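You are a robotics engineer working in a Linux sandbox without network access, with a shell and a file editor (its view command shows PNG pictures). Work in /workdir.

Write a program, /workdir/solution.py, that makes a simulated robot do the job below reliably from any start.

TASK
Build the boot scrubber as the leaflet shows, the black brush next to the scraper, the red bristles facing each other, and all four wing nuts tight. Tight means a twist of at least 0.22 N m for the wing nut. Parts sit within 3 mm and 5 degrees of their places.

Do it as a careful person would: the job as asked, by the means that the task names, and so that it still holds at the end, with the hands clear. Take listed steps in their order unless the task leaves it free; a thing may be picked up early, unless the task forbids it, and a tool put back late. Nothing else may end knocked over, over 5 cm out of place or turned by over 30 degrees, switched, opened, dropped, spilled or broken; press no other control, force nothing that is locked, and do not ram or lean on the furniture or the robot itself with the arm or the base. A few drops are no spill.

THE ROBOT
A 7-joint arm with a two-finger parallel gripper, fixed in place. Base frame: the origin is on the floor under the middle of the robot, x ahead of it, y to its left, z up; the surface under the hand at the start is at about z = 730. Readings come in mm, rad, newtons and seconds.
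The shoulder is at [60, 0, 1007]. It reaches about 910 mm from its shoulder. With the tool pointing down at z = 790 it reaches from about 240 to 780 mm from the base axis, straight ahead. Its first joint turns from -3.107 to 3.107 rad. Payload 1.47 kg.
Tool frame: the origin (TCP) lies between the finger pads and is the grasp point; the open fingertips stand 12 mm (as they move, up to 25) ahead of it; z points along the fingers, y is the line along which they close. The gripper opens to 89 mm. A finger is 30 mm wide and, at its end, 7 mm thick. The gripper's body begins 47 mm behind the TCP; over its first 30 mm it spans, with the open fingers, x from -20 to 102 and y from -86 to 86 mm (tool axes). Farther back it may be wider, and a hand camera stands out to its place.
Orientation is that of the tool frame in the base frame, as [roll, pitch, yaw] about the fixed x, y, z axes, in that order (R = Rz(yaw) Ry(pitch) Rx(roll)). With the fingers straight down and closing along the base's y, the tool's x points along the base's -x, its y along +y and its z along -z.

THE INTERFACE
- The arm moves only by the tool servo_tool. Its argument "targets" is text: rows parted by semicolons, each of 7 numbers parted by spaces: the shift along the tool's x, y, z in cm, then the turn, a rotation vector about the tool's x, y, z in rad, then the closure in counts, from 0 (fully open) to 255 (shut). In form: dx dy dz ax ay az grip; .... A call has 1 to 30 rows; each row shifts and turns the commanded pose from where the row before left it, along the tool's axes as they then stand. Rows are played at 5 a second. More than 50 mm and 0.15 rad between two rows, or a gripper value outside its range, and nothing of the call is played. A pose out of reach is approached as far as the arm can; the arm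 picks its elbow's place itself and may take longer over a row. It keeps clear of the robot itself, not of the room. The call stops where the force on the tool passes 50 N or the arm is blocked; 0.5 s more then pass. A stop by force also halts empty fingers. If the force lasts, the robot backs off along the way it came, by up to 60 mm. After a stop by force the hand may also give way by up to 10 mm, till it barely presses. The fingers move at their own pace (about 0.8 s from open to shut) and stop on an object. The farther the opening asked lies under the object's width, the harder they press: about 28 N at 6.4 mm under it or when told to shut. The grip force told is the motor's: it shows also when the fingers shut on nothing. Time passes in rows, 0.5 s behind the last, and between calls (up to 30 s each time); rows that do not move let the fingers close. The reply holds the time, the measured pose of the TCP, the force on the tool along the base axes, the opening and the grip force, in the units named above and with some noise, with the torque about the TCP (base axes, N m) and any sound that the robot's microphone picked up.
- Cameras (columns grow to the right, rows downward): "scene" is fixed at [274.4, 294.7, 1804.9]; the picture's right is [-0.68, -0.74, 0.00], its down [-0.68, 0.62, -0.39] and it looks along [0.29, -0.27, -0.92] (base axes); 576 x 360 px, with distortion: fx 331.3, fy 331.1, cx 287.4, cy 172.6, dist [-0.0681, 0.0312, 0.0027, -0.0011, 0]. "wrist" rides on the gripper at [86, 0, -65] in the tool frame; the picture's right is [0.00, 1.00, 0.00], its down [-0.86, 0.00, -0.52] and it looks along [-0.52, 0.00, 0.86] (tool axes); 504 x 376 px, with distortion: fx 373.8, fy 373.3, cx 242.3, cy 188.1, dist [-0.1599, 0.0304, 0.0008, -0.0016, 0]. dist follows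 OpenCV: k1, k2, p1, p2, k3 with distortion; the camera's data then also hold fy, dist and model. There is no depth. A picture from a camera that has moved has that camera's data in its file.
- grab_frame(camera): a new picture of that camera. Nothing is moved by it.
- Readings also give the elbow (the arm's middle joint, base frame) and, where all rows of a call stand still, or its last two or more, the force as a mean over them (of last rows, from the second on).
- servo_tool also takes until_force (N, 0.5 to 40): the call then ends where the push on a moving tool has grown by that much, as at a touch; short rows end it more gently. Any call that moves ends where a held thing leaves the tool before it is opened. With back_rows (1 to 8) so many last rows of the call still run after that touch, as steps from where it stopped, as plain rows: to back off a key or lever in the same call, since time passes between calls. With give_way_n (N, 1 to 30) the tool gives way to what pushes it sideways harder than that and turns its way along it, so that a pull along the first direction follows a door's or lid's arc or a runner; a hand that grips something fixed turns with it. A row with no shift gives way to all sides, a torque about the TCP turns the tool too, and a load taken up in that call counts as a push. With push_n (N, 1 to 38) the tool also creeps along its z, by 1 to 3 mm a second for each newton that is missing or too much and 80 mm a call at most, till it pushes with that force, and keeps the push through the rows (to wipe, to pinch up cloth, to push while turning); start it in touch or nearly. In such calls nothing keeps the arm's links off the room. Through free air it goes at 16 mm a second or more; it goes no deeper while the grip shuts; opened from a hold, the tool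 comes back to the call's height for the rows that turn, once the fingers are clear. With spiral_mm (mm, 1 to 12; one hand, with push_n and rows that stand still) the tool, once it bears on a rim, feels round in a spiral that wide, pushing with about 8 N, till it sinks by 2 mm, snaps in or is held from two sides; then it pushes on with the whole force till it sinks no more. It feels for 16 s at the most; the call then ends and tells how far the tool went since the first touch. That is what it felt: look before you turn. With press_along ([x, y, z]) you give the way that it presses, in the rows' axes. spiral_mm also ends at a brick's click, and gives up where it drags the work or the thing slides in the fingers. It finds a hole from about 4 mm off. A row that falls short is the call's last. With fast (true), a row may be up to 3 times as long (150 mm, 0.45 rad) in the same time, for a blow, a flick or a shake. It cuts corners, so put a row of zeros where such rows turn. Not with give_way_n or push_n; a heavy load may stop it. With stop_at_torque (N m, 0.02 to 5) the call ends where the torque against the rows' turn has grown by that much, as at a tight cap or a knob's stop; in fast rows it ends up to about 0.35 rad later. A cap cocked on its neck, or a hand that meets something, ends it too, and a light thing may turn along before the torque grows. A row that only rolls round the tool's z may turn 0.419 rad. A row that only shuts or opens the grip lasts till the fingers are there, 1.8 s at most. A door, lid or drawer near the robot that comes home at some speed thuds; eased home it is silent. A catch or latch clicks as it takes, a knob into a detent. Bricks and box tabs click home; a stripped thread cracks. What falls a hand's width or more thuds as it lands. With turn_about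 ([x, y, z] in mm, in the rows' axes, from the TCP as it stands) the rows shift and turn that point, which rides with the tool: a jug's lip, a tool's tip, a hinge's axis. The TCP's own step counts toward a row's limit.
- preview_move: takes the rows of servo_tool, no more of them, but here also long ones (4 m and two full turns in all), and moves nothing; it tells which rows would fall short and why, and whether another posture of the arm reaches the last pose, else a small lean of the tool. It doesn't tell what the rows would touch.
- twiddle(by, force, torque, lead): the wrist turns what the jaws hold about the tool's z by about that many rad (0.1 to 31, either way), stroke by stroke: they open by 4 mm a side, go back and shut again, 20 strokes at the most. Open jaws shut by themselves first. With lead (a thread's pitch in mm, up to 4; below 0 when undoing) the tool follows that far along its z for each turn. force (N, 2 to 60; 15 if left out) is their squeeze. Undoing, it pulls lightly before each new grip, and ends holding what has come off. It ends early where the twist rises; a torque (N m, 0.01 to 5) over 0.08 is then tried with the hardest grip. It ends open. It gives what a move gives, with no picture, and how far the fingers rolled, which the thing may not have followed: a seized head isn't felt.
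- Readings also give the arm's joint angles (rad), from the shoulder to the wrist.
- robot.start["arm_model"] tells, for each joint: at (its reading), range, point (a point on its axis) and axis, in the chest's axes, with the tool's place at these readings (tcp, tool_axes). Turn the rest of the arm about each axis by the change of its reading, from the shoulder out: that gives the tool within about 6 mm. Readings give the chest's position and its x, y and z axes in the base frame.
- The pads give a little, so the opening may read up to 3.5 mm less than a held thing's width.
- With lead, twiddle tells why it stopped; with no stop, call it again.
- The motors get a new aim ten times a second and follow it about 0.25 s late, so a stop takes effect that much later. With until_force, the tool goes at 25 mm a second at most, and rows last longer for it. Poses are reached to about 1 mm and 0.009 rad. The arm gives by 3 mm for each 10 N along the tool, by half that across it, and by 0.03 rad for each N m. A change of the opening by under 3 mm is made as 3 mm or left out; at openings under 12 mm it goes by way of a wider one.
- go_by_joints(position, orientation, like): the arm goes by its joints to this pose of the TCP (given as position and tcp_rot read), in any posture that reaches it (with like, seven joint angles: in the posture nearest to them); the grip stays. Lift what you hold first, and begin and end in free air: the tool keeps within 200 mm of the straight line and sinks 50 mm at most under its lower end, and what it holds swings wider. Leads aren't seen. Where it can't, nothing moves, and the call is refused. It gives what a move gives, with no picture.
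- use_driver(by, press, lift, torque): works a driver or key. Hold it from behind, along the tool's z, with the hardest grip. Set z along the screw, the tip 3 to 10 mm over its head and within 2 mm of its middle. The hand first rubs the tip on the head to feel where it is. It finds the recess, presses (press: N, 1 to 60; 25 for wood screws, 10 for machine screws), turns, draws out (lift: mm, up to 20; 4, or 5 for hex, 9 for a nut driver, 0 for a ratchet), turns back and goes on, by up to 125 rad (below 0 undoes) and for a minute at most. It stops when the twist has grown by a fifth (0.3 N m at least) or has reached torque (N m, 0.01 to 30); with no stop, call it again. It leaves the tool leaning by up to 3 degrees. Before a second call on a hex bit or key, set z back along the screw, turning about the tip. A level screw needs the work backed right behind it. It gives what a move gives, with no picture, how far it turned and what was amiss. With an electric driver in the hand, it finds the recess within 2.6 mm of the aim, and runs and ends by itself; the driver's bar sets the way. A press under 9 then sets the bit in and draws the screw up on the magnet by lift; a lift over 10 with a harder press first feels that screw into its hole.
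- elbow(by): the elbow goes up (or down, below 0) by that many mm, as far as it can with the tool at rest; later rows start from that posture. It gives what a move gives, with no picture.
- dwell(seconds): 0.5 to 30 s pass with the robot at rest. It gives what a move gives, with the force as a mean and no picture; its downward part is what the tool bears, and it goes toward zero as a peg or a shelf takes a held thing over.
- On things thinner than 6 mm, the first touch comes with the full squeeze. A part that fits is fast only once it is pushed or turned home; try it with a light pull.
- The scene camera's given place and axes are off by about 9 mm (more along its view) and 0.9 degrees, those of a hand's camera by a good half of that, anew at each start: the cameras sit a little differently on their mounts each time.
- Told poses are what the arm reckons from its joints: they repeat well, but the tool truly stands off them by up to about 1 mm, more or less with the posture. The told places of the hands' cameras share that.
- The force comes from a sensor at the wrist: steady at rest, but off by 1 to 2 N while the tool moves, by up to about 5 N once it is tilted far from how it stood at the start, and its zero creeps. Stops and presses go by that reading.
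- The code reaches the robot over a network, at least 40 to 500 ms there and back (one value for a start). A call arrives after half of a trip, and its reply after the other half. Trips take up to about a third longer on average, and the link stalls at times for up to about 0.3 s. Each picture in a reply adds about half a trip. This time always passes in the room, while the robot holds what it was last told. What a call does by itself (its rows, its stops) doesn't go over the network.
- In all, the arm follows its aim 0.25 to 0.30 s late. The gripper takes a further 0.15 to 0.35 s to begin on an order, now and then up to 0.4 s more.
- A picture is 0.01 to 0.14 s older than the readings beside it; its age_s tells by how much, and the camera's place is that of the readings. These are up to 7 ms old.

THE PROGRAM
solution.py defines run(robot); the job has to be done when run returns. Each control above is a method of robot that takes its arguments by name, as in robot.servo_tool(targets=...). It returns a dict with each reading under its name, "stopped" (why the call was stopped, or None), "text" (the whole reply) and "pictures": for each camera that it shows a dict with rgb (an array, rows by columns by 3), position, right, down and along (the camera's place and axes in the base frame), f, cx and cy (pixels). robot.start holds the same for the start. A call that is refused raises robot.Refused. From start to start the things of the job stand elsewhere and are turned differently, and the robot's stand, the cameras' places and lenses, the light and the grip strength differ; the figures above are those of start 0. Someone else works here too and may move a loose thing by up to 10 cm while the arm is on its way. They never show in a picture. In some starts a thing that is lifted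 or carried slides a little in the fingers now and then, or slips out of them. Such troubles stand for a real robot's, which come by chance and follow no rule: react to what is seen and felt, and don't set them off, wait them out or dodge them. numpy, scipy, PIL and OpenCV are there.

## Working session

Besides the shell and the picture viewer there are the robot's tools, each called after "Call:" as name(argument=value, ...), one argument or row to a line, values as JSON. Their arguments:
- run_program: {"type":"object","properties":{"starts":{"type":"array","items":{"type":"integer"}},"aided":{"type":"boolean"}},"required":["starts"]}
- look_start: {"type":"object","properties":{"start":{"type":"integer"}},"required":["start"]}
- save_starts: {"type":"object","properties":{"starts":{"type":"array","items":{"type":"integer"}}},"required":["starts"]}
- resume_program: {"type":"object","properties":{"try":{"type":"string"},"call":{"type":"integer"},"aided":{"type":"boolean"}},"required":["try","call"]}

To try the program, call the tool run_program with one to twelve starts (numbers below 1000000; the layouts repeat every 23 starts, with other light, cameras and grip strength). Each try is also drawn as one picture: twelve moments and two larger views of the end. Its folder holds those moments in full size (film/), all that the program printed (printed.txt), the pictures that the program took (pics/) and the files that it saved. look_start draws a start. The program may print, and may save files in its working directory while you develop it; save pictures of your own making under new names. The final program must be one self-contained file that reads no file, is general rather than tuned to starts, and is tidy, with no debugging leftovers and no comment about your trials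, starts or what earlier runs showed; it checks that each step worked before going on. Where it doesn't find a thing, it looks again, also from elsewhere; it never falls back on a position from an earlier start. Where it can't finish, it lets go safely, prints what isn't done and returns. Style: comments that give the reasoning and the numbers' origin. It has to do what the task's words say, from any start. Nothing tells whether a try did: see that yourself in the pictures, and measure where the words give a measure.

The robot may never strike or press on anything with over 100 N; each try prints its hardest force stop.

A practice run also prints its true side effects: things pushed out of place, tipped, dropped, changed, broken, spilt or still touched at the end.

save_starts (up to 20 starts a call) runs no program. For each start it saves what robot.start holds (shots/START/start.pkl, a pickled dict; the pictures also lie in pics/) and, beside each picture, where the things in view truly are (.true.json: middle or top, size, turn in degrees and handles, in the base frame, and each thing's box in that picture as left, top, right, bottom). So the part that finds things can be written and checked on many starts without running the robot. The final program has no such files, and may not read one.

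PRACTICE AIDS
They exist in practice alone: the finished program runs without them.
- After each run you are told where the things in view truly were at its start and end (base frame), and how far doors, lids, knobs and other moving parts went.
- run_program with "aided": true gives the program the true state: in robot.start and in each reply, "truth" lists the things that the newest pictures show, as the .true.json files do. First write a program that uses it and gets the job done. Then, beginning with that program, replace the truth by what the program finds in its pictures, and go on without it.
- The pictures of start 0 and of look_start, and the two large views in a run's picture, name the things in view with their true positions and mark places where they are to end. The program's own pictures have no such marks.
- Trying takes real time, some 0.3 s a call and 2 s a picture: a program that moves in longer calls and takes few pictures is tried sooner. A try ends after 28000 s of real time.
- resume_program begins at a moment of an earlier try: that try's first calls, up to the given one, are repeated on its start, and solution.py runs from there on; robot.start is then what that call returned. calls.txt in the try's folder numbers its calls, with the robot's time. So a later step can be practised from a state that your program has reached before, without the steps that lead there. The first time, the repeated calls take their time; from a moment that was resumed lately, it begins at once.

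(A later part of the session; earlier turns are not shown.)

```bash
cd /workdir/dev; cat p6_plan.py
```

```text
# ----------------------------------------------------------------------------------------
# Choosing grasps. The hand always comes and goes from above, so a map of heights tells
# whether there is room for it.
# ----------------------------------------------------------------------------------------
RELEASE = 9.0    # mm by which the fingers open to let go
SCOOP_OPENING = 34.0    # leaves the upper fingertip 6 mm or more over a flat scraper whose edge the lower one is under
SPARE = 4.0    # mm of reach that a plan leaves for later corrections
WRIST_RADIUS = 55.0
FINGER_POINTS = [np.vstack([PADS[s].points[::2], BLADES[s].points[::2], KNUCKLES[s].points, skin(LINKS[s], 5), skin(ELBOWS[s], 5)])
                 for s in (0, 1)]
BODY_POINTS = np.vstack([skin(solid, 11) for solid in GRIPPER_BODY])
PAD_FACE = np.array([(x, 0, z) for x in np.linspace(-15, 15, 31) for z in np.linspace(-40, 0, 41)])


def finger_points(tool, opening):
    return np.vstack([carry(frame, points) for frame, points in zip(finger_frames(tool, opening), FINGER_POINTS)])


class Relief:
    CORNER, SHAPE = np.array([150.0, -850.0]), (950, 1700)    # one cell a millimetre

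    def __init__(self, bodies, floor):
        self.heights, self.widened = np.full(self.SHAPE, floor, np.float32), {}
        for solid, T in bodies:
            corners = carry(T, solid.corners)[:, :2] - self.CORNER
            low, high = (np.clip(c, 0, self.SHAPE).astype(int) for c in (corners.min(0), corners.max(0) + 2))
            cells = np.stack(np.meshgrid(np.arange(low[0], high[0]), np.arange(low[1], high[1]), indexing="ij"), -1)
            planes = solid.planes @ inverse(T)
            slope = np.where(abs(planes[:, 2]) < 1e-6, 1e-6, planes[:, 2])
            z = -((cells + self.CORNER) @ planes[:, :2].T + planes[:, 3]) / slope
            top, bottom = z[..., slope > 0].min(-1), z[..., slope < 0].max(-1)
            patch = self.heights[low[0]:high[0], low[1]:high[1]]
            np.maximum(patch, np.where(top > bottom, top, floor), out=patch)

    def under(self, points, margin):
        """The greatest height within `margin` mm of each point."""
        if margin not in self.widened:
            shape = cv2.MORPH_ELLIPSE if margin < 10 else cv2.MORPH_RECT
            self.widened[margin] = cv2.dilate(self.heights, cv2.getStructuringElement(shape, (2 * margin + 1,) * 2))
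        i, j = np.clip(points[..., :2] - self.CORNER + 0.5, 0, np.array(self.SHAPE) - 1).astype(int).T
        return self.widened[margin][i, j].T

    def room(self, points, margin):
        return (points[:, 2] - self.under(points, margin)).min()

    def hand_room(self, tool, opening):
        """How far the hand could sink before its fingers touch, or its body comes within 5 mm of anything."""
        return min(self.room(finger_points(tool, opening), 2), self.room(carry(tool, BODY_POINTS), 6) - 5)


# A way to hold a part: the tool's pose, the part's width there, and the opening to arrive with. With a
# `grounded` one the fingertips feel for the ground to get enough of the part. A `rough` one may shift the
# part as it closes, and is only good for laying it elsewhere.
Grasp = namedtuple("Grasp", "tool width opening cost grounded rough", defaults=(False, False))
# A grasp, and where the part is taken with it: its place in the scrubber, or a spot to be put down at.
Plan = namedtuple("Plan", "grasp goal final")
# A part that can't be gripped where it is gets pushed along the ground: the tool's first pose, its way from
# there, and the pose in which that should leave the part.
Shove = namedtuple("Shove", "tool way result")


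def pinch(frame, yaw, tilt, width, low, high, roll=0, back=0):
    """The tool's pose that closes along the frame's y, with the pads centred on its heights from low to high."""
    hand = turn(X, roll) @ pointing(yaw, tilt)
    faces = np.vstack([carry(hand, PAD_FACE + s * (width / 2 + 8) * Y) for s in (-1, 1)])
    bottom = faces[:, 2].min()
    x = faces[faces[:, 2] - bottom <= high - low, 0].mean()
    y = np.tan(np.radians(roll)) * (bottom + (high - low) / 2)
    return frame @ shift(-x, y, low - bottom) @ hand @ shift(back, 0, -fingertip(width))


def lean_of(part):
    """Degrees from standing as it is built in; a tube may stand on either end."""
    lean = degrees_between(part.T[:3, 2], Z)
    return min(lean, 180 - lean) if part.kind is TUBE else lean


def stood_up(part):
    """The pose of a part after it has righted itself."""
    axis = part.T[:3, 2]
    return pose(part.middle, rotation_of(swing(axis, Z * np.sign(axis[2]))) @ part.T[:3, :3]) @ pose(-part.kind.middle)


def level_frame(point, across):
    return pose(point) @ turn(Z, np.degrees(np.arctan2(-across[0], across[1])))


def grasps_of_long_part(part, ground):
    # Middle and width across, the heights for the fingertips, the highest that the pads can press on, and
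    # the farthest grip from the middle.
    y, width, lows, high, farthest = {
        BROWN: (0, 40, (6, 11.5), 20, 54), BLACK: (0, 40, (6, 11.5), 20, 54), SCRAPER: (0, 4, (25, 32), 44, 18),
        SIDE: (13.5, 57, (12, 18), 31, 72), STRIP: (0, 28, (-3,), 3, 55), FLAT_SCRAPER: (-1.5, 44, (0,), 4, 18),
    # A fallen brush is held high, so that the lower finger stays off the ground when it is rolled back.
    }.get(part.kind, (0, np.ptp(part.kind.corners[:, 1]), (23,), 34, 36))
    thin = part.kind in (STRIP, FLAT_SCRAPER)
    grounded = part.kind is FLAT_SCRAPER or thin and part.T[2, 3] - ground < 5
    offsets = range(-farthest, farthest + 1, 11 if part.kind is STRIP else 18)
    for offset, yaw, tilt in itertools.product(offsets, (0, 180), range(-30, 31, 5)):
        frame, cost = part.T @ shift(offset, y), abs(tilt) + 0.4 * abs(offset) + 0.8 * max(0, abs(offset) - 36)
        for room, extra in ((18, 0), (10, 15)):
            if abs(tilt) <= (5 if thin else 30):
                for low in lows:
                    yield Grasp(pinch(frame, yaw, tilt, width, 0 if grounded else low, high), width, width + room,
                                cost + extra + 5 * (low - lows[0]), grounded)
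            if part.kind is STRIP and abs(tilt) <= 5 and not grounded:
                # Beside a built-in side brush there is only room for a hand that leans away from it.
                for roll in (-11, -8, -5, 5, 8, 11):
                    low = -3 - 0.45 * abs(roll) - 0.2 * abs(tilt)
                    yield Grasp(pinch(frame, yaw, tilt, width, low, 3 - low, roll), width, width + room,
                                cost + extra + 4 * abs(roll) + 2 * abs(tilt))
        if part.kind in (BROWN, BLACK) and lean_of(part) < 5 and tilt % 10 == 0 and abs(offset) <= 36:
            # Beyond the reach of an upright hand, it leans sideways and takes the brush by its edges.
            for roll in (-32, -26, -20, -14, -8, 8, 14, 20, 26, 32):
                yield Grasp(pinch(frame, yaw, tilt, 44, 2.5, 30, roll), 44, 70, 100 + cost + 2 * abs(roll), rough=True)


def grasps_of_tube(part, ground):
    if lean_of(part) < 45:
        frame = part.T if part.T[2, 2] > 0 else part.T @ TUBE.twins[1]
        for yaw, tilt, room in itertools.product(range(0, 360, 15), (0, 10, 20), (18, 10)):
            yield Grasp(pinch(frame @ turn(Z, yaw - heading(frame)), 0, tilt, 20, 20, 36), 20, 20 + room, tilt + 18 - room)
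    else:
        axis = part.T[:3, 2]
        for way, tilt, room in itertools.product((-1, 1), (-25, -20, -15, 0, 20), (18, 10)):
            # The end towards the camera will be its top, and is held so that the fingers stay off the ground then.
            frame = level_frame(part.middle + 5 * way * axis, np.cross(Z, way * axis))
            yield Grasp(pinch(frame, 0, tilt, 20, -8, 2), 20, 20 + room, abs(tilt + 22) + 18 - room)
    yield from rough_grasps(part, ground)


def grasps_of_nut(part, ground):
    if lean_of(part) < 25:
        # Flat on both wings, just above the boss.
        for yaw, tilt in itertools.product((0, 180), (0, 3, -3, 6, -6, 9, -9)):
            yield Grasp(pinch(part.T, yaw, tilt, 3, 11.5, 20), 3, 18, 2 * abs(tilt))
    tips = carry(part.T, WING_TIPS)
    span = tips[1] - tips[0]
    if abs(span[2]) < 22 and lean_of(part) > 25:
        # From wing tip to wing tip. One of them lies on the ground, so the pads' whole edge has to.
        width, depth = np.hypot(*span[:2]) + 1, tips[:, 2].min() - tips[:, 2].mean() - 5
        for yaw, skew, back, room in itertools.product((0, 180), (0, -10, 10), (9, 0, -9), (12, 7)):
            frame = level_frame(tips.mean(0), span) @ turn(Z, skew)
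            yield Grasp(pinch(frame, yaw, 0, width, depth, 5, back=back), width, width + room,
                        30 + 2 * abs(skew) + 12 - room + (9 - back) / 2, grounded=True)
    yield from rough_grasps(part, ground)


def rough_grasps(part, ground):
    """Any level pinch that gets a small part out of a tight place."""
    points = carry(part.T, part.kind.filling + part.kind.middle)
    flattest = part.T[:3, 2] if abs(part.T[2, 2]) < 0.7 else part.T[:3, 0]
    bottom, top = max(points[:, 2].min(), ground) + 1.5, points[:, 2].max()
    for yaw, skew in itertools.product((0, 90, 180, 270), (0, -15, 15, -30, 30)):
        frame = level_frame(part.middle * (1, 1, 0), flattest) @ turn(Z, yaw + skew)
        x, y, z = carry(inverse(frame), points).T
        for back, low in itertools.product((0, -8, 8, -13, 13), np.arange(bottom, top - 5, 3.5)[:5]):
            beside, pressed = y[(abs(x - back) < 17) & (z > low - 2)], y[(abs(x - back) < 13) & (z > low + 2.5)]
            if len(pressed) > 0.2 * len(points) and np.ptp(pressed) > np.ptp(beside) - 3:
                width, middle = np.ptp(pressed) + 1, (pressed.min() + pressed.max()) / 2
                tool = frame @ shift(back, middle, low + fingertip(width)) @ pointing(0)
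                yield Grasp(tool, width, width + 12, 100 + abs(skew) + abs(back) + 3 * (low - bottom), rough=True)


class Planner:
    # How far a part may be let go above its seat: the rest of its way is guided.
    DROP = {BROWN: 5.5, BLACK: 5.5, SCRAPER: 3, TUBE: 16, SIDE: 6, STRIP: 9, NUT: 2}

    def __init__(self, scene, kinematics, part, tool, failed=()):
        """`tool` is where the hand is now, and `failed` are its poses in the grasps that came to nothing."""
        self.scene, self.kinematics, self.part, self.tool, self.failed = scene, kinematics, part, tool, failed
        self.floor = scene.board[2, 3] + TABLE_TOP
        self.bodies = (scene.standing(but=part) + [(solid, scene.base) for solid in BASE_FLATS]
                       + [(solid, scene.board) for solid in BOARD_FLATS])
        self.others, self.everything = Relief(self.bodies, self.floor), Relief(self.bodies + part.bodies, self.floor)

    def reachable(self, tool, spare=SPARE):
        """Whether the arm can take a pose, and rise from it: the last joint turns on the way, and may run out."""
        kinematics = self.kinematics
        joints = kinematics.solve(tool, spare=spare)
        if joints is None or self.others.room(kinematics.forward(joints)[1][5:], 45) < WRIST_RADIUS:
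            return False
        above = kinematics.drawn_in(shift(z=max(40, self.scene.base[2, 3] + 160 - tool[2, 3])) @ tool)
        return kinematics.solve(above, joints, spare / 2) is not None

    def grasps(self, rough):
        """The ways in which the hand can get at the part, cheapest first."""
        part, found = self.part, []
        source = {TUBE: grasps_of_tube, NUT: grasps_of_nut}.get(part.kind, grasps_of_long_part)
        for grasp in source(part, self.scene.ground(part.middle)):
            if grasp.rough and not rough and part.kind.small:
                break
            if grasp.rough != rough or self.kinematics.stretch(grasp.tool) > STRETCH - SPARE:
                continue
            room = min(self.everything.hand_room(grasp.tool, grasp.opening), self.others.hand_room(grasp.tool, grasp.width))
            if grasp.grounded and -6.5 < room < 1:
                grasp = grasp._replace(tool=shift(z=-room) @ grasp.tool)
                if not self.gets_enough(grasp):
                    continue
            elif room < 1:
                continue
            else:
                grasp = grasp._replace(grounded=False)
            narrow = self.everything.room(finger_points(grasp.tool, grasp.opening), 5) < -2
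            failures = sum(np.linalg.norm(step_between(T, grasp.tool) / (8, 8, 8, 0.15, 0.15, 0.15)) < 1 for T in self.failed)
            if failures < 2:
                found.append(grasp._replace(cost=grasp.cost + 25 * narrow + 20 * failures))
        found.sort(key=lambda grasp: grasp.cost + self.detour(grasp.tool))
        return list(itertools.islice((grasp for grasp in found if self.reachable(grasp.tool)), 40))

    def detour(self, tool):
        """Keeps the choice from flitting between grasps that are about as good as each other."""
        angle = np.degrees(np.linalg.norm(step_between(self.tool, tool)[3:]))
        return min(angle, 12) + angle / 30

    def gets_enough(self, grasp):
        """Whether the pads of a grounded grasp reach down to the edges that they are to press on."""
        held = inverse(grasp.tool) @ self.part.T
        along = inverse(held)[0, 3]
        edges = WING_TIPS if self.part.kind is NUT else [(along, s * grasp.width / 2, 0.8) for s in (-1, 1)]
        return carry(held, edges)[:, 2].max() < fingertip(grasp.width) + 0.7

    def drop(self, tool, width):
        """How far above its seat a part has to be let go for the hand to have room."""
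        return max(0, -min(self.others.hand_room(tool, width), self.others.hand_room(tool, width + RELEASE)))

    def can_build_in(self, held, width, goal, spare=SPARE):
        tool = goal @ inverse(held)
        if degrees_between(tool[:3, 2], -Z) > 35 or self.kinematics.stretch(tool) > STRETCH - spare:
            return False
        hover = shift(z=self.scene.base[2, 3] + ENTRY[self.part.kind] + 15 - goal[2, 3]) @ tool
        return (self.drop(tool, width) <= self.DROP[self.part.kind] + (SPARE - spare) / 2
                and self.reachable(tool, spare) and self.reachable(hover, spare))

    def ways_in(self, held, width, seats):
        """The poses at its seats which the part can be given when it is held so, handiest first."""
        kind = self.part.kind
        spins = [turn(Z, angle) for angle in range(0, 360, 15)] if kind.small else [AS_IS]
        goals = [seat @ spin @ twin for seat in seats for spin in spins for twin in kind.twins[:1 if kind is NUT else 2]]
        goals.sort(key=lambda goal: self.awkwardness(goal @ inverse(held)) + np.linalg.norm(goal[:3, 3] - self.part.middle) / 4)
        return (goal for goal in goals if self.can_build_in(held, width, goal))

    def awkwardness(self, tool):
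        """Degrees by which the camera is turned from pointing away from the robot."""
        return degrees_between(tool[:3, 0] * (1, 1, 0), (tool[:3, 3] - self.kinematics.shoulder) * (1, 1, 0))

    def free_spots(self):
        """A few level places with room all round, near the robot and within the board's width."""
        spots = carry(self.scene.board, [(x, y, 0) for x in range(-300, -120, 15) for y in range(-300, 301, 20)])
        spots[:, 2] = self.scene.ground(spots)
        reach = 40 if self.part.kind.small else int(self.part.kind.radius) + 12
        level = self.others.under(spots, reach) < spots[:, 2] + 1
        level &= np.all([self.scene.ground(spots + 0.8 * reach * way) == spots[:, 2] for way in COMPASS], 0)
        for kind in filter(self.scene.missing, self.scene.last_seen):    # what is lost from sight may still lie there
            level &= np.linalg.norm(spots - self.scene.last_seen[kind], axis=1) > reach + kind.radius
        handy, chosen = self.part.middle * (0, 0.7, 0) + 480 * X, []
        for spot in sorted(spots[level], key=lambda spot: np.linalg.norm((spot - handy)[:2])):
            if all(np.linalg.norm(spot - other) > 15 + 10 * len(chosen) for other in chosen):    # ever farther apart
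                chosen.append(spot)
        return chosen

    def unhandiness(self, goal, held, lean):
        """Degrees by which a way of putting the part down is off the one that suits the next grasp best."""
        if self.part.kind.small and lean > 45:    # the camera has to be on the side of its top for standing it up
            return self.awkwardness(goal @ turn(Y, -90))
        # A side brush only goes in one way round, so it is laid crosswise, to be taken from either end.
        return abs(self.awkwardness(goal @ inverse(held)) - 90 * (self.part.kind is SIDE))

    def ways_down(self, held, width, spots, leans):
        """Poses on the spots in which the held part can be put down, leaning by one of the given angles."""
        kind, current = self.part.kind, self.part.T
        up = -Z if kind is TUBE and (held[0, 2] < 0 if lean_of(self.part) > 45 else current[2, 2] < 0) else Z
        righting = swing(current[:3, :3] @ up, Z)
        if lean_of(self.part) > 150:    # on its head: over about the line of closing, so that the camera rises
            righting = np.linalg.norm(righting) * (current @ inverse(held))[:3, 1]
        for lean, spot in itertools.product(leans, spots):
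            if abs(lean - lean_of(self.part)) < 1 and np.linalg.norm((spot - self.part.middle)[:2]) < 45:
                continue    # that would change nothing
            rotation = pose(rotation=rotation_of(righting - unit(righting) * np.radians(lean)) @ current[:3, :3])
            if kind in FALLEN_BRUSHES:
                rotation = turn(X, -lean)
            goals = []
            for yaw in range(0, 360, 20):
                goal = turn(Z, yaw) @ rotation
                corners = carry(goal, kind.corners)
                goals.append(pose(spot - (*carry(goal, kind.middle)[:2], corners[:, 2].min())) @ goal)
            for goal in sorted(goals, key=lambda goal: self.unhandiness(goal, held, lean)):
                tool = goal @ inverse(held)
                if tool[2, 0] < -0.7:    # the camera would be under the fingers
                    return
                if self.drop(tool, width) < 1.5 and self.reachable(tool):
                    yield goal

    def ways_onto_brushes(self, held, width):
        """Poses for the flat scraper on the built-in brushes, its top edge beyond their ends and its weight 8 mm within."""
        goals = [self.scene.base @ shift(np.mean(POCKETS_X[:2]), 0, BRISTLE_TOP) @ turn(Z, yaw) @ shift(y=47) for yaw in (0, 180)]
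        for goal in sorted(goals, key=lambda goal: abs(goal[1, 3])):
            if self.reachable(goal @ inverse(held)) and self.scoop(goal):
                yield goal

    def scoop(self, lying):
        """The tool's poses for putting a finger under that edge and lifting it, and the scraper's pose after that."""
        flat, edge = lying @ FLAT_SCRAPER.proper_pose, (0, 2, 44)
        for lean, yaw in itertools.product((28, 32, 36, 40), (0, 180)):    # the flatter the finger, the less it slides off
            leaning = flat @ turn(X, lean)
            last = pinch(leaning, yaw, 0, 4, 26, 44)
            under = pose(carry(flat, edge) - carry(leaning, edge) - (SCOOP_OPENING / 2 - 6) * leaning[:3, 1]) @ last
            tools = [under @ shift(z=-25), under, last]
            if self.others.hand_room(under @ shift(z=-10), SCOOP_OPENING) > 6 and all(map(self.reachable, tools)):
                return tools, leaning
        return None

    def leans(self, rough):
        """The leans to put the part down at: the first ones leave it standing, the last only lay it elsewhere."""
        lean = lean_of(self.part)
        if self.part.kind in FALLEN_BRUSHES:    # it topples onto its next face from about 40 degrees
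            return [(52, 47)]
        if not self.part.kind.small or lean < 25:
            return [(0,), (lean,)]
        if lean > 150:
            return [(lean - 60, lean - 45, lean - 30)]
        if rough or self.part.kind is TUBE:
            return [(0, 5), (lean,)][rough:]
        # A nut stands up by itself from 45 degrees. From the tops of its wings, at 120, it goes by way of its side.
        return [(15, 20, 25), (30, 35), (min(lean, 90),)]

    def slid(self, contact, way):
        """The part's pose after a point of it has been pushed along a way, or None if that way is not free."""
        part, kind, ground = self.part, self.part.kind, self.scene.ground
        inner = np.vstack([solid.points for solid in kind.solids])
        inner -= 3 * np.sign(inner - kind.middle)
        floors = ground(carry(part.T, [kind.middle] if kind.small else kind.corners))
        T, contact = part.T, carry(inverse(part.T), contact)
        for _ in range(10):    # the friction under it acts at about half its radius; the fingers don't slide on it
            middle = carry(T, kind.middle)
            lever = np.cross(Z, carry(T, contact) - middle) / (kind.radius / 2)
            drift = np.linalg.solve(np.eye(3) + np.outer(lever, lever), way / 10)
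            T = pose(middle + drift, rotation_of(Z * (lever @ drift) / (kind.radius / 2))) @ pose(-middle) @ T
            if self.others.under(carry(T, inner), 0).max() > floors.max() + 1:
                return None
        if ground(carry(T, kind.corners)).min() < floors.min():    # it would fall off the board
            return None
        return T if kind.small else self.scene.settled(kind, T, np.zeros(2))

    def pushing(self, contact, way):
        """The tool's pose behind a point of the part, from which the tips of the shut fingers can push it along a way."""
        ahead, heights = unit(way), carry(self.part.T, self.part.kind.corners)[:, 2]
        # The fingertips lead: fingers that leaned over the part would tip it up.
        for tilt, (half, sense) in itertools.product(range(0, 46, 5), ((0, 1), (180, -1))):
            hand = pointing(np.degrees(np.arctan2(ahead[1], ahead[0])) + half, sense * tilt)
            tips = carry(hand, [(x, 0, fingertip(0)) for x in (-15, 15)])
            hand = pose(contact * (1, 1, 0) - tips[np.argmax(tips @ ahead)] * (1, 1, 0) - tips[:, 2].min() * Z) @ hand
            for height in np.arange(heights.min() + 2, heights.max() - np.ptp(tips[:, 2]) - 4, 3):
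                tools = (pose(height * Z - ahead * back) @ hand for back in range(0, 45, 3))
                tool = next((T for T in tools if self.everything.hand_room(T, 0) > 1), None)
                if tool is not None:
                    path = [pose(ahead * s) @ tool for s in np.linspace(-4, np.linalg.norm(way) + 5, 10)]
                    if all(self.others.hand_room(T, 0) > 1 for T in path) and self.reachable(path[0]) and self.reachable(path[-1]):
                        return path[0]
        return None

    def shove(self):
        """The shortest shove that leaves the part where the hand can get at it. Pushed near an end, a long part swivels."""
        part, kind = self.part, self.part.kind
        start, everything = part.T, self.everything
        if kind.small:
            pushes = [(part.middle, turn(Z, yaw)[:3, 0]) for yaw in range(0, 360, 45)]
        else:
            (_, low, _), (end, high, _) = kind.corners.min(0), kind.corners.max(0)
            pushes = [(carry(start, (x, y, kind.middle[2])), turn(Z, heading(start) + yaw)[:3, 0])
                      for x in (end - 16, 16 - end, 0) for y, yaw in ((low, 90), (high, -90))]
        for distance, (contact, ahead) in itertools.product((30, 45, 60, 80), pushes):
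            result = self.slid(contact, distance * ahead)
            if result is None:
                continue
            part.T = result
            self.everything = Relief(self.bodies + part.bodies, self.floor)
            handy = any(grasp.cost < 45 for grasp in self.grasps(rough=False))
            part.T, self.everything = start, everything
            tool = self.pushing(contact, distance * ahead) if handy else None
            if tool is not None:
                return Shove(tool, (distance + 9) * ahead, result)
        return None

    def plan(self, seats):
        """Straight into a seat if that can be done, else by way of a free spot, else a shove; None if nothing helps."""
        grasps = self.grasps(rough=False)
        kind = self.part.kind
        # A sole brush that has missed its pocket sits askew in ways that hardly show, so it is laid on the level first.
        askew = kind in (BROWN, BLACK) and self.scene.ground(self.part.middle) >= self.scene.base[2, 3] - 1
        for grasp in grasps if lean_of(self.part) < 25 and kind is kind.proper and not askew else []:
            for goal in self.ways_in(inverse(grasp.tool) @ self.part.T, grasp.width, seats):
                return Plan(grasp, goal, True)
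        if kind is FLAT_SCRAPER:
            goals = ((grasp, goal) for grasp in grasps for goal in self.ways_onto_brushes(inverse(grasp.tool) @ self.part.T, grasp.width))
            return next((Plan(grasp, goal, False) for grasp, goal in goals), None) or self.shove()
        spots = self.free_spots()
        for rough in (False, True):
            grasps = self.grasps(rough) if rough else grasps
            for leans, grasp in itertools.product(self.leans(rough), grasps[:8]):
                for goal in self.ways_down(inverse(grasp.tool) @ self.part.T, grasp.width, spots, leans):
                    return Plan(grasp, goal, False)
        return None if kind is SCRAPER else self.shove()
```

```bash
cd /workdir/dev; cat p5_arm.py; cat p1_geom.py
```

```text
# ----------------------------------------------------------------------------------------
# The arm
# ----------------------------------------------------------------------------------------
STRETCH = 639.0    # shoulder to wrist; the elbow is straight, and locks, at about 645
MOST_FOLDED = 2.75    # rad at the elbow with the fingers pointing outward; beyond it the wrist nears the arm's own foot
FULLY_OPEN = 89.0
STILL = np.zeros(6)


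class Trouble(Exception):
    """A step did not work, and has to be begun anew."""


class GiveUp(Exception):
    """The job cannot be finished."""


def pointing(yaw, tilt=0.0):
    """Fingers down with the camera towards `yaw`, then tilted so that the camera rises."""
    return turn(Z, yaw) @ turn(Y, -tilt) @ turn(X, 180)


def rolling(angle):
    """Steps that roll the hand about its axis; a row may roll by 0.419 rad."""
    count = int(abs(angle) / 0.41) + 1
    return [np.r_[0, 0, 0, 0, 0, angle / count]] * count


class Kinematics:
    def __init__(self, start):
        model, chest = start["arm_model"], pose(start["chest position"], np.array(start["chest axes"]).T)
        self.home, self.limits = np.array(model["at"]), np.array(model["range"])
        self.points, self.axes = carry(chest, model["point"]), unit(np.array(model["axis"]) @ chest[:3, :3].T)
        self.tool = chest @ pose(model["tcp"], rotation_of(vector_of(np.array(model["tool_axes"]).T)))
        self.shoulder = self.points[1]
        wrist = carry(inverse(self.tool), self.points[5])
        self.hand_length, self.wrist_offset = -wrist[2], np.hypot(*wrist[:2])

    def forward(self, joints):
        """The tool's pose, and a point on each joint's axis with its direction."""
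        T, points, axes = np.eye(4), [], []
        for point, axis, angle in zip(self.points, self.axes, joints - self.home):
            points.append(T[:3, :3] @ point + T[:3, 3])
            axes.append(T[:3, :3] @ axis)
            R = rotation_of(axis * angle)
            T = T @ pose(point - R @ point, R)
        return T @ self.tool, np.array(points), np.array(axes)

    def stretch(self, T):
        """An estimate of the distance from shoulder to wrist, which lies beside the tool's axis."""
        flange = carry(inverse(T), self.shoulder) + self.hand_length * Z
        return np.hypot(np.hypot(*flange[:2]) - self.wrist_offset, flange[2])

    def drawn_in(self, T):
        """The pose moved level towards the robot, as far as the reach needs."""
        inward = pose(2 * unit((self.shoulder - T[:3, 3]) * (1, 1, 0)))
        while self.stretch(T) > STRETCH - 9 and T[0, 3] > 300:
            T = inward @ T
        return T

    def solve(self, T, near=None, spare=0.0):
        """Joint angles for a pose with the elbow up, or None if it is not in reach with so many mm to spare."""
        if self.stretch(T) > STRETCH - spare + 5:
            return None
        wrist = carry(T, -self.hand_length * Z) - self.shoulder
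        azimuth = np.arctan2(wrist[1], wrist[0])
        roll = azimuth - np.arctan2(T[0, 1], -T[1, 1])
        joints = np.array([azimuth, 0.4, 0, 1.5, 0, 1, roll] if near is None else near, float)
        for _ in range(40):
            reached, points, axes = self.forward(joints)
            error = np.r_[(T[:3, 3] - reached[:3, 3]) / 300, vector_of(T[:3, :3] @ reached[:3, :3].T)]
            J = np.vstack([np.cross(axes, reached[:3, 3] - points).T / 300, axes.T, 0.03 * np.eye(7)[2]])
            step = np.linalg.solve(J.T @ J + 1e-4 * np.eye(7), J.T @ np.r_[error, -0.03 * joints[2]])
            if np.linalg.norm(step) < 2e-3:
                break
            joints += step * min(1, 0.4 / abs(step).max())
        if near is None:
            joints[6] = (joints[6] + np.pi) % (2 * np.pi) - np.pi
        margin = 0.08 + spare / 60
        inside = (joints > self.limits[:, 0] + margin).all() and (joints < self.limits[:, 1] - margin).all()
        stretched = np.linalg.norm(points[5] - self.shoulder) > STRETCH - spare or joints[3] < 0.5
        cramped = joints[3] > MOST_FOLDED - spare / 60 and T[:3, 2] @ unit(wrist * (1, 1, 0)) > 0.1
        return joints if inside and not stretched and not cramped and np.linalg.norm(error) < 2e-3 else None


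class Arm:
    """The robot's controls, in terms of the tool poses that go with the hand camera's pictures."""

    def __init__(self, robot):
        self.robot, self.kinematics = robot, Kinematics(robot.start)
        self.mount, self.balance = STATED_MOUNT, np.ones(3)
        # The readings stand off those poses by a millimetre or two, which every picture measures.
        self.offsets, self.closure = [np.zeros(3)], 0
        self.take(robot.start)
        # The commanded pose, and whether it had to be guessed from the reading since the last move by the joints.
        self.aim, self.adrift = self.reading, False

    def take(self, reply):
        self.reading = pose(reply["position"], Rotation.from_euler("xyz", reply["tcp_rot"]).as_matrix())
        self.joints, self.opening = np.array(reply["joint angles"]), reply["grip_width"]
        self.force, self.torque = np.array(reply["wrist_force"]), np.array(reply["wrist_torque"])
        self.squeeze, self.stopped = reply["gripper_force"], reply["stopped"]
        self.clock = reply["clock"]  #DEV

    @property
    def offset(self):
        return pose(np.mean(self.offsets[-6:], 0))

    @property
    def tool(self):
        return self.offset @ self.reading

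    @property
    def target(self):
        """The commanded pose; unlike the reading it is free of the joints' play."""
        return self.offset @ self.aim

    def picture(self):
        view = View(self.robot.grab_frame(camera="wrist")["pictures"]["wrist"], self.opening, self.mount, self.balance)
        self.offsets.append(view.tool[:3, 3] - self.reading[:3, 3])
        keep(view)  #DEV
        return view

    def rows(self, steps, **options):
        """Play steps: shifts and turns (mm and rad, in the tool's axes), or openings. True if they ran to their end."""
        for first in range(0, len(steps), 30):
            path, rows = [self.aim], []
            for step in steps[first:first + 30]:
                if np.isscalar(step):
                    self.set_opening(step)
                    step = STILL
                path += [nudged(path[-1], step * share) for share in (0.25, 0.5, 0.75, 1)]
                rows.append(" ".join(f"{value:.5f}" for value in (*step[:3] / 10, *step[3:])) + f" {self.closure}")
            self.take(self.robot.servo_tool(targets="; ".join(rows), **options))
            if self.stopped:    # the commanded pose is then as far along the rows as the tool got
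                self.aim = min(path, key=lambda T: np.linalg.norm(step_between(T, self.reading) * (1, 1, 1, 50, 50, 50)))
            else:
                self.aim = path[-1]
            if np.linalg.norm((self.aim - self.reading)[:3, 3]) > 2.5 and "push_n" not in options: log('     astray', (self.reading - self.aim)[:3, 3], self.force, len(rows), options, bool(self.stopped))  #DEV
            if self.adrift or "push_n" in options or np.linalg.norm((self.aim - self.reading)[:3, 3]) > 18:
                self.aim, self.adrift = self.reading, True
            if self.stopped:
                return False
        return True

    def steps_to(self, goal, pace, eased=True):
        """A straight way from the commanded pose, at most `pace` mm and 0.14 rad a row."""
        start = self.target
        way, twist = goal[:3, 3] - start[:3, 3], step_between(start, goal)[3:]
        count = int(max(np.linalg.norm(way) / pace, np.linalg.norm(twist) / 0.14) * (1.6 if eased else 1)) + 1
        shares = np.linspace(0, 1, count + 1)
        if eased:
            shares = (1 - np.cos(np.pi * shares)) / 2
        path = [pose(start[:3, 3] + way * s, start[:3, :3] @ rotation_of(twist * s)) for s in shares]
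        return [step_between(a, b) for a, b in zip(path, path[1:])]

    def move(self, goal, pace=45, **options):
        """Go straight to a pose where nothing should be in the way."""
        if not self.rows(self.steps_to(goal, pace, eased=not options), **options):
            raise Trouble(f"a move was stopped ({self.stopped})")

    def feel(self, goal, force, pace=1.0):
        """Go straight towards a pose; True if a touch ended the move."""
        return not self.rows(self.steps_to(goal, pace, eased=False), until_force=force)

    def swing_to(self, goal, joints):
        """Go to a pose by the joints; False if the robot finds no way there."""
        asked = inverse(self.offset) @ goal
        try:
            self.take(self.robot.go_by_joints(position=asked[:3, 3].tolist(), like=joints.tolist(),
                                              orientation=Rotation.from_matrix(asked[:3, :3]).as_euler("xyz").tolist()))
        except self.robot.Refused:
            log('   swing refused', goal[:3, 3], attitude(goal), self.joints.round(2).tolist(), joints.round(2).tolist())  #DEV
            return False
        self.aim, self.adrift = self.reading if self.stopped else asked, bool(self.stopped)
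        if self.stopped:
            raise Trouble(f"a move was stopped ({self.stopped})")
        return True

    def set_opening(self, millimetres):
        """The fingers take up this opening during the next move."""
        self.closure = int(np.clip(round((FULLY_OPEN - millimetres) / 0.349), 0, 255))

    def grip(self, millimetres):
        self.rows([millimetres])
import itertools
from collections import namedtuple

import cv2
import numpy as np
from scipy.optimize import least_squares  #DEV
from scipy.optimize import linprog
from scipy.spatial import ConvexHull
from scipy.spatial.transform import Rotation

# ----------------------------------------------------------------------------------------
# Poses (4 x 4, millimetres) and convex solids
# ----------------------------------------------------------------------------------------
X, Y, Z = np.eye(3)


def unit(v):
    return v / np.maximum(np.linalg.norm(v, axis=-1, keepdims=True), 1e-12)


def pose(position=(0, 0, 0), rotation=np.eye(3)):
    T = np.eye(4)
    T[:3, :3], T[:3, 3] = rotation, position
    return T


def shift(x=0.0, y=0.0, z=0.0):
    return pose((x, y, z))


def placed(T, position):
    return pose(position, T[:3, :3])


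def rotation_of(vector):
    return cv2.Rodrigues(np.array(vector, float))[0]


def vector_of(rotation):
    return Rotation.from_matrix(rotation).as_rotvec()


def turn(axis, degrees):
    return pose(rotation=rotation_of(axis * np.radians(degrees)))


def inverse(T):
    return pose(-T[:3, :3].T @ T[:3, 3], T[:3, :3].T)


def carry(T, points):
    return np.asarray(points, float) @ T[:3, :3].T + T[:3, 3]


def nudged(T, step):
    """T moved by step = (shift, rotation vector), both in its own axes."""
    return T @ pose(step[:3], rotation_of(step[3:]))


def step_between(A, B):
    D = inverse(A) @ B
    return np.r_[D[:3, 3], vector_of(D[:3, :3])]


def swing(a, b):
    """The shortest rotation vector that turns direction a into direction b."""
    axis = np.cross(a, b)
    return unit(axis) * np.arctan2(np.linalg.norm(axis), a @ b)


def degrees_between(a, b):
    return np.degrees(np.arccos(np.clip(unit(a) @ unit(b), -1, 1)))


def heading(T):
    return np.degrees(np.arctan2(T[1, 0], T[0, 0]))


class Solid:
    """A convex body, with points strung along its edges for outlines and clearances."""

    def __init__(self, corners, spacing=2.0):
        hull = ConvexHull(np.array(corners, float))
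        self.corners, self.middle, self.spacing = hull.points, hull.points.mean(0), spacing
        self.radius = np.linalg.norm(self.corners - self.middle, axis=1).max()
        self.planes = np.unique(hull.equations.round(6), axis=0)
        samples = []
        for face, (triangle, neighbours) in enumerate(zip(hull.simplices, hull.neighbors)):
            for k, other in enumerate(neighbours):
                if other > face and hull.equations[face, :3] @ hull.equations[other, :3] < 0.9999:
                    a, b = np.delete(triangle, k)
                    count = max(1, round(np.linalg.norm(hull.points[a] - hull.points[b]) / spacing))
                    samples += [(a, b, face, other, (i + 0.5) / count) for i in range(count)]
        samples = np.array(samples)
        a, b, left, right = samples[:, :4].astype(int).T
        self.ends = a, b, samples[:, 4:]  #DEV
        self.points = hull.points[a] + samples[:, 4:] * (hull.points[b] - hull.points[a])
        self.tangents = unit(hull.points[b] - hull.points[a])
        self.faces = hull.equations[left], hull.equations[right]

    def on_outline(self, eye):
        left, right = (face[:, :3] @ eye + face[:, 3] > 0 for face in self.faces)
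        return left != right

    def entry(self, eye, points):
        """Where the rays from the eye enter the body (1 = at the point; inf = they miss)."""
        slope = (points - eye) @ self.planes[:, :3].T
        t = -(self.planes[:, :3] @ eye + self.planes[:, 3]) / np.where(abs(slope) < 1e-9, 1e-9, slope)
        near, far = np.where(slope < 0, t, 0).max(1), np.where(slope >= 0, t, np.inf).min(1)
        return np.where(near < far, near, np.inf)

    def gap(self, points):
        """A lower bound of each point's distance from the body; negative inside."""
        return (points @ self.planes[:, :3].T + self.planes[:, 3]).max(1)


def box(xs, ys, zs, spacing=2.0):
    return Solid(list(itertools.product(xs, ys, zs)), spacing)


def ring(radius, z, x=0.0, y=0.0, sides=24):
    angles = np.arange(sides) * 2 * np.pi / sides
    return [(x + radius * np.cos(a), y + radius * np.sin(a), z) for a in angles]


def cylinder(radius, zs, x=0.0, y=0.0, sides=24, spacing=2.0):
    return Solid([p for z in zs for p in ring(radius, z, x, y, sides)], spacing)


def plate(outline_xz, thickness, spacing=2.0):
    return Solid([(x, s * thickness / 2, z) for x, z in outline_xz for s in (-1, 1)], spacing)
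```

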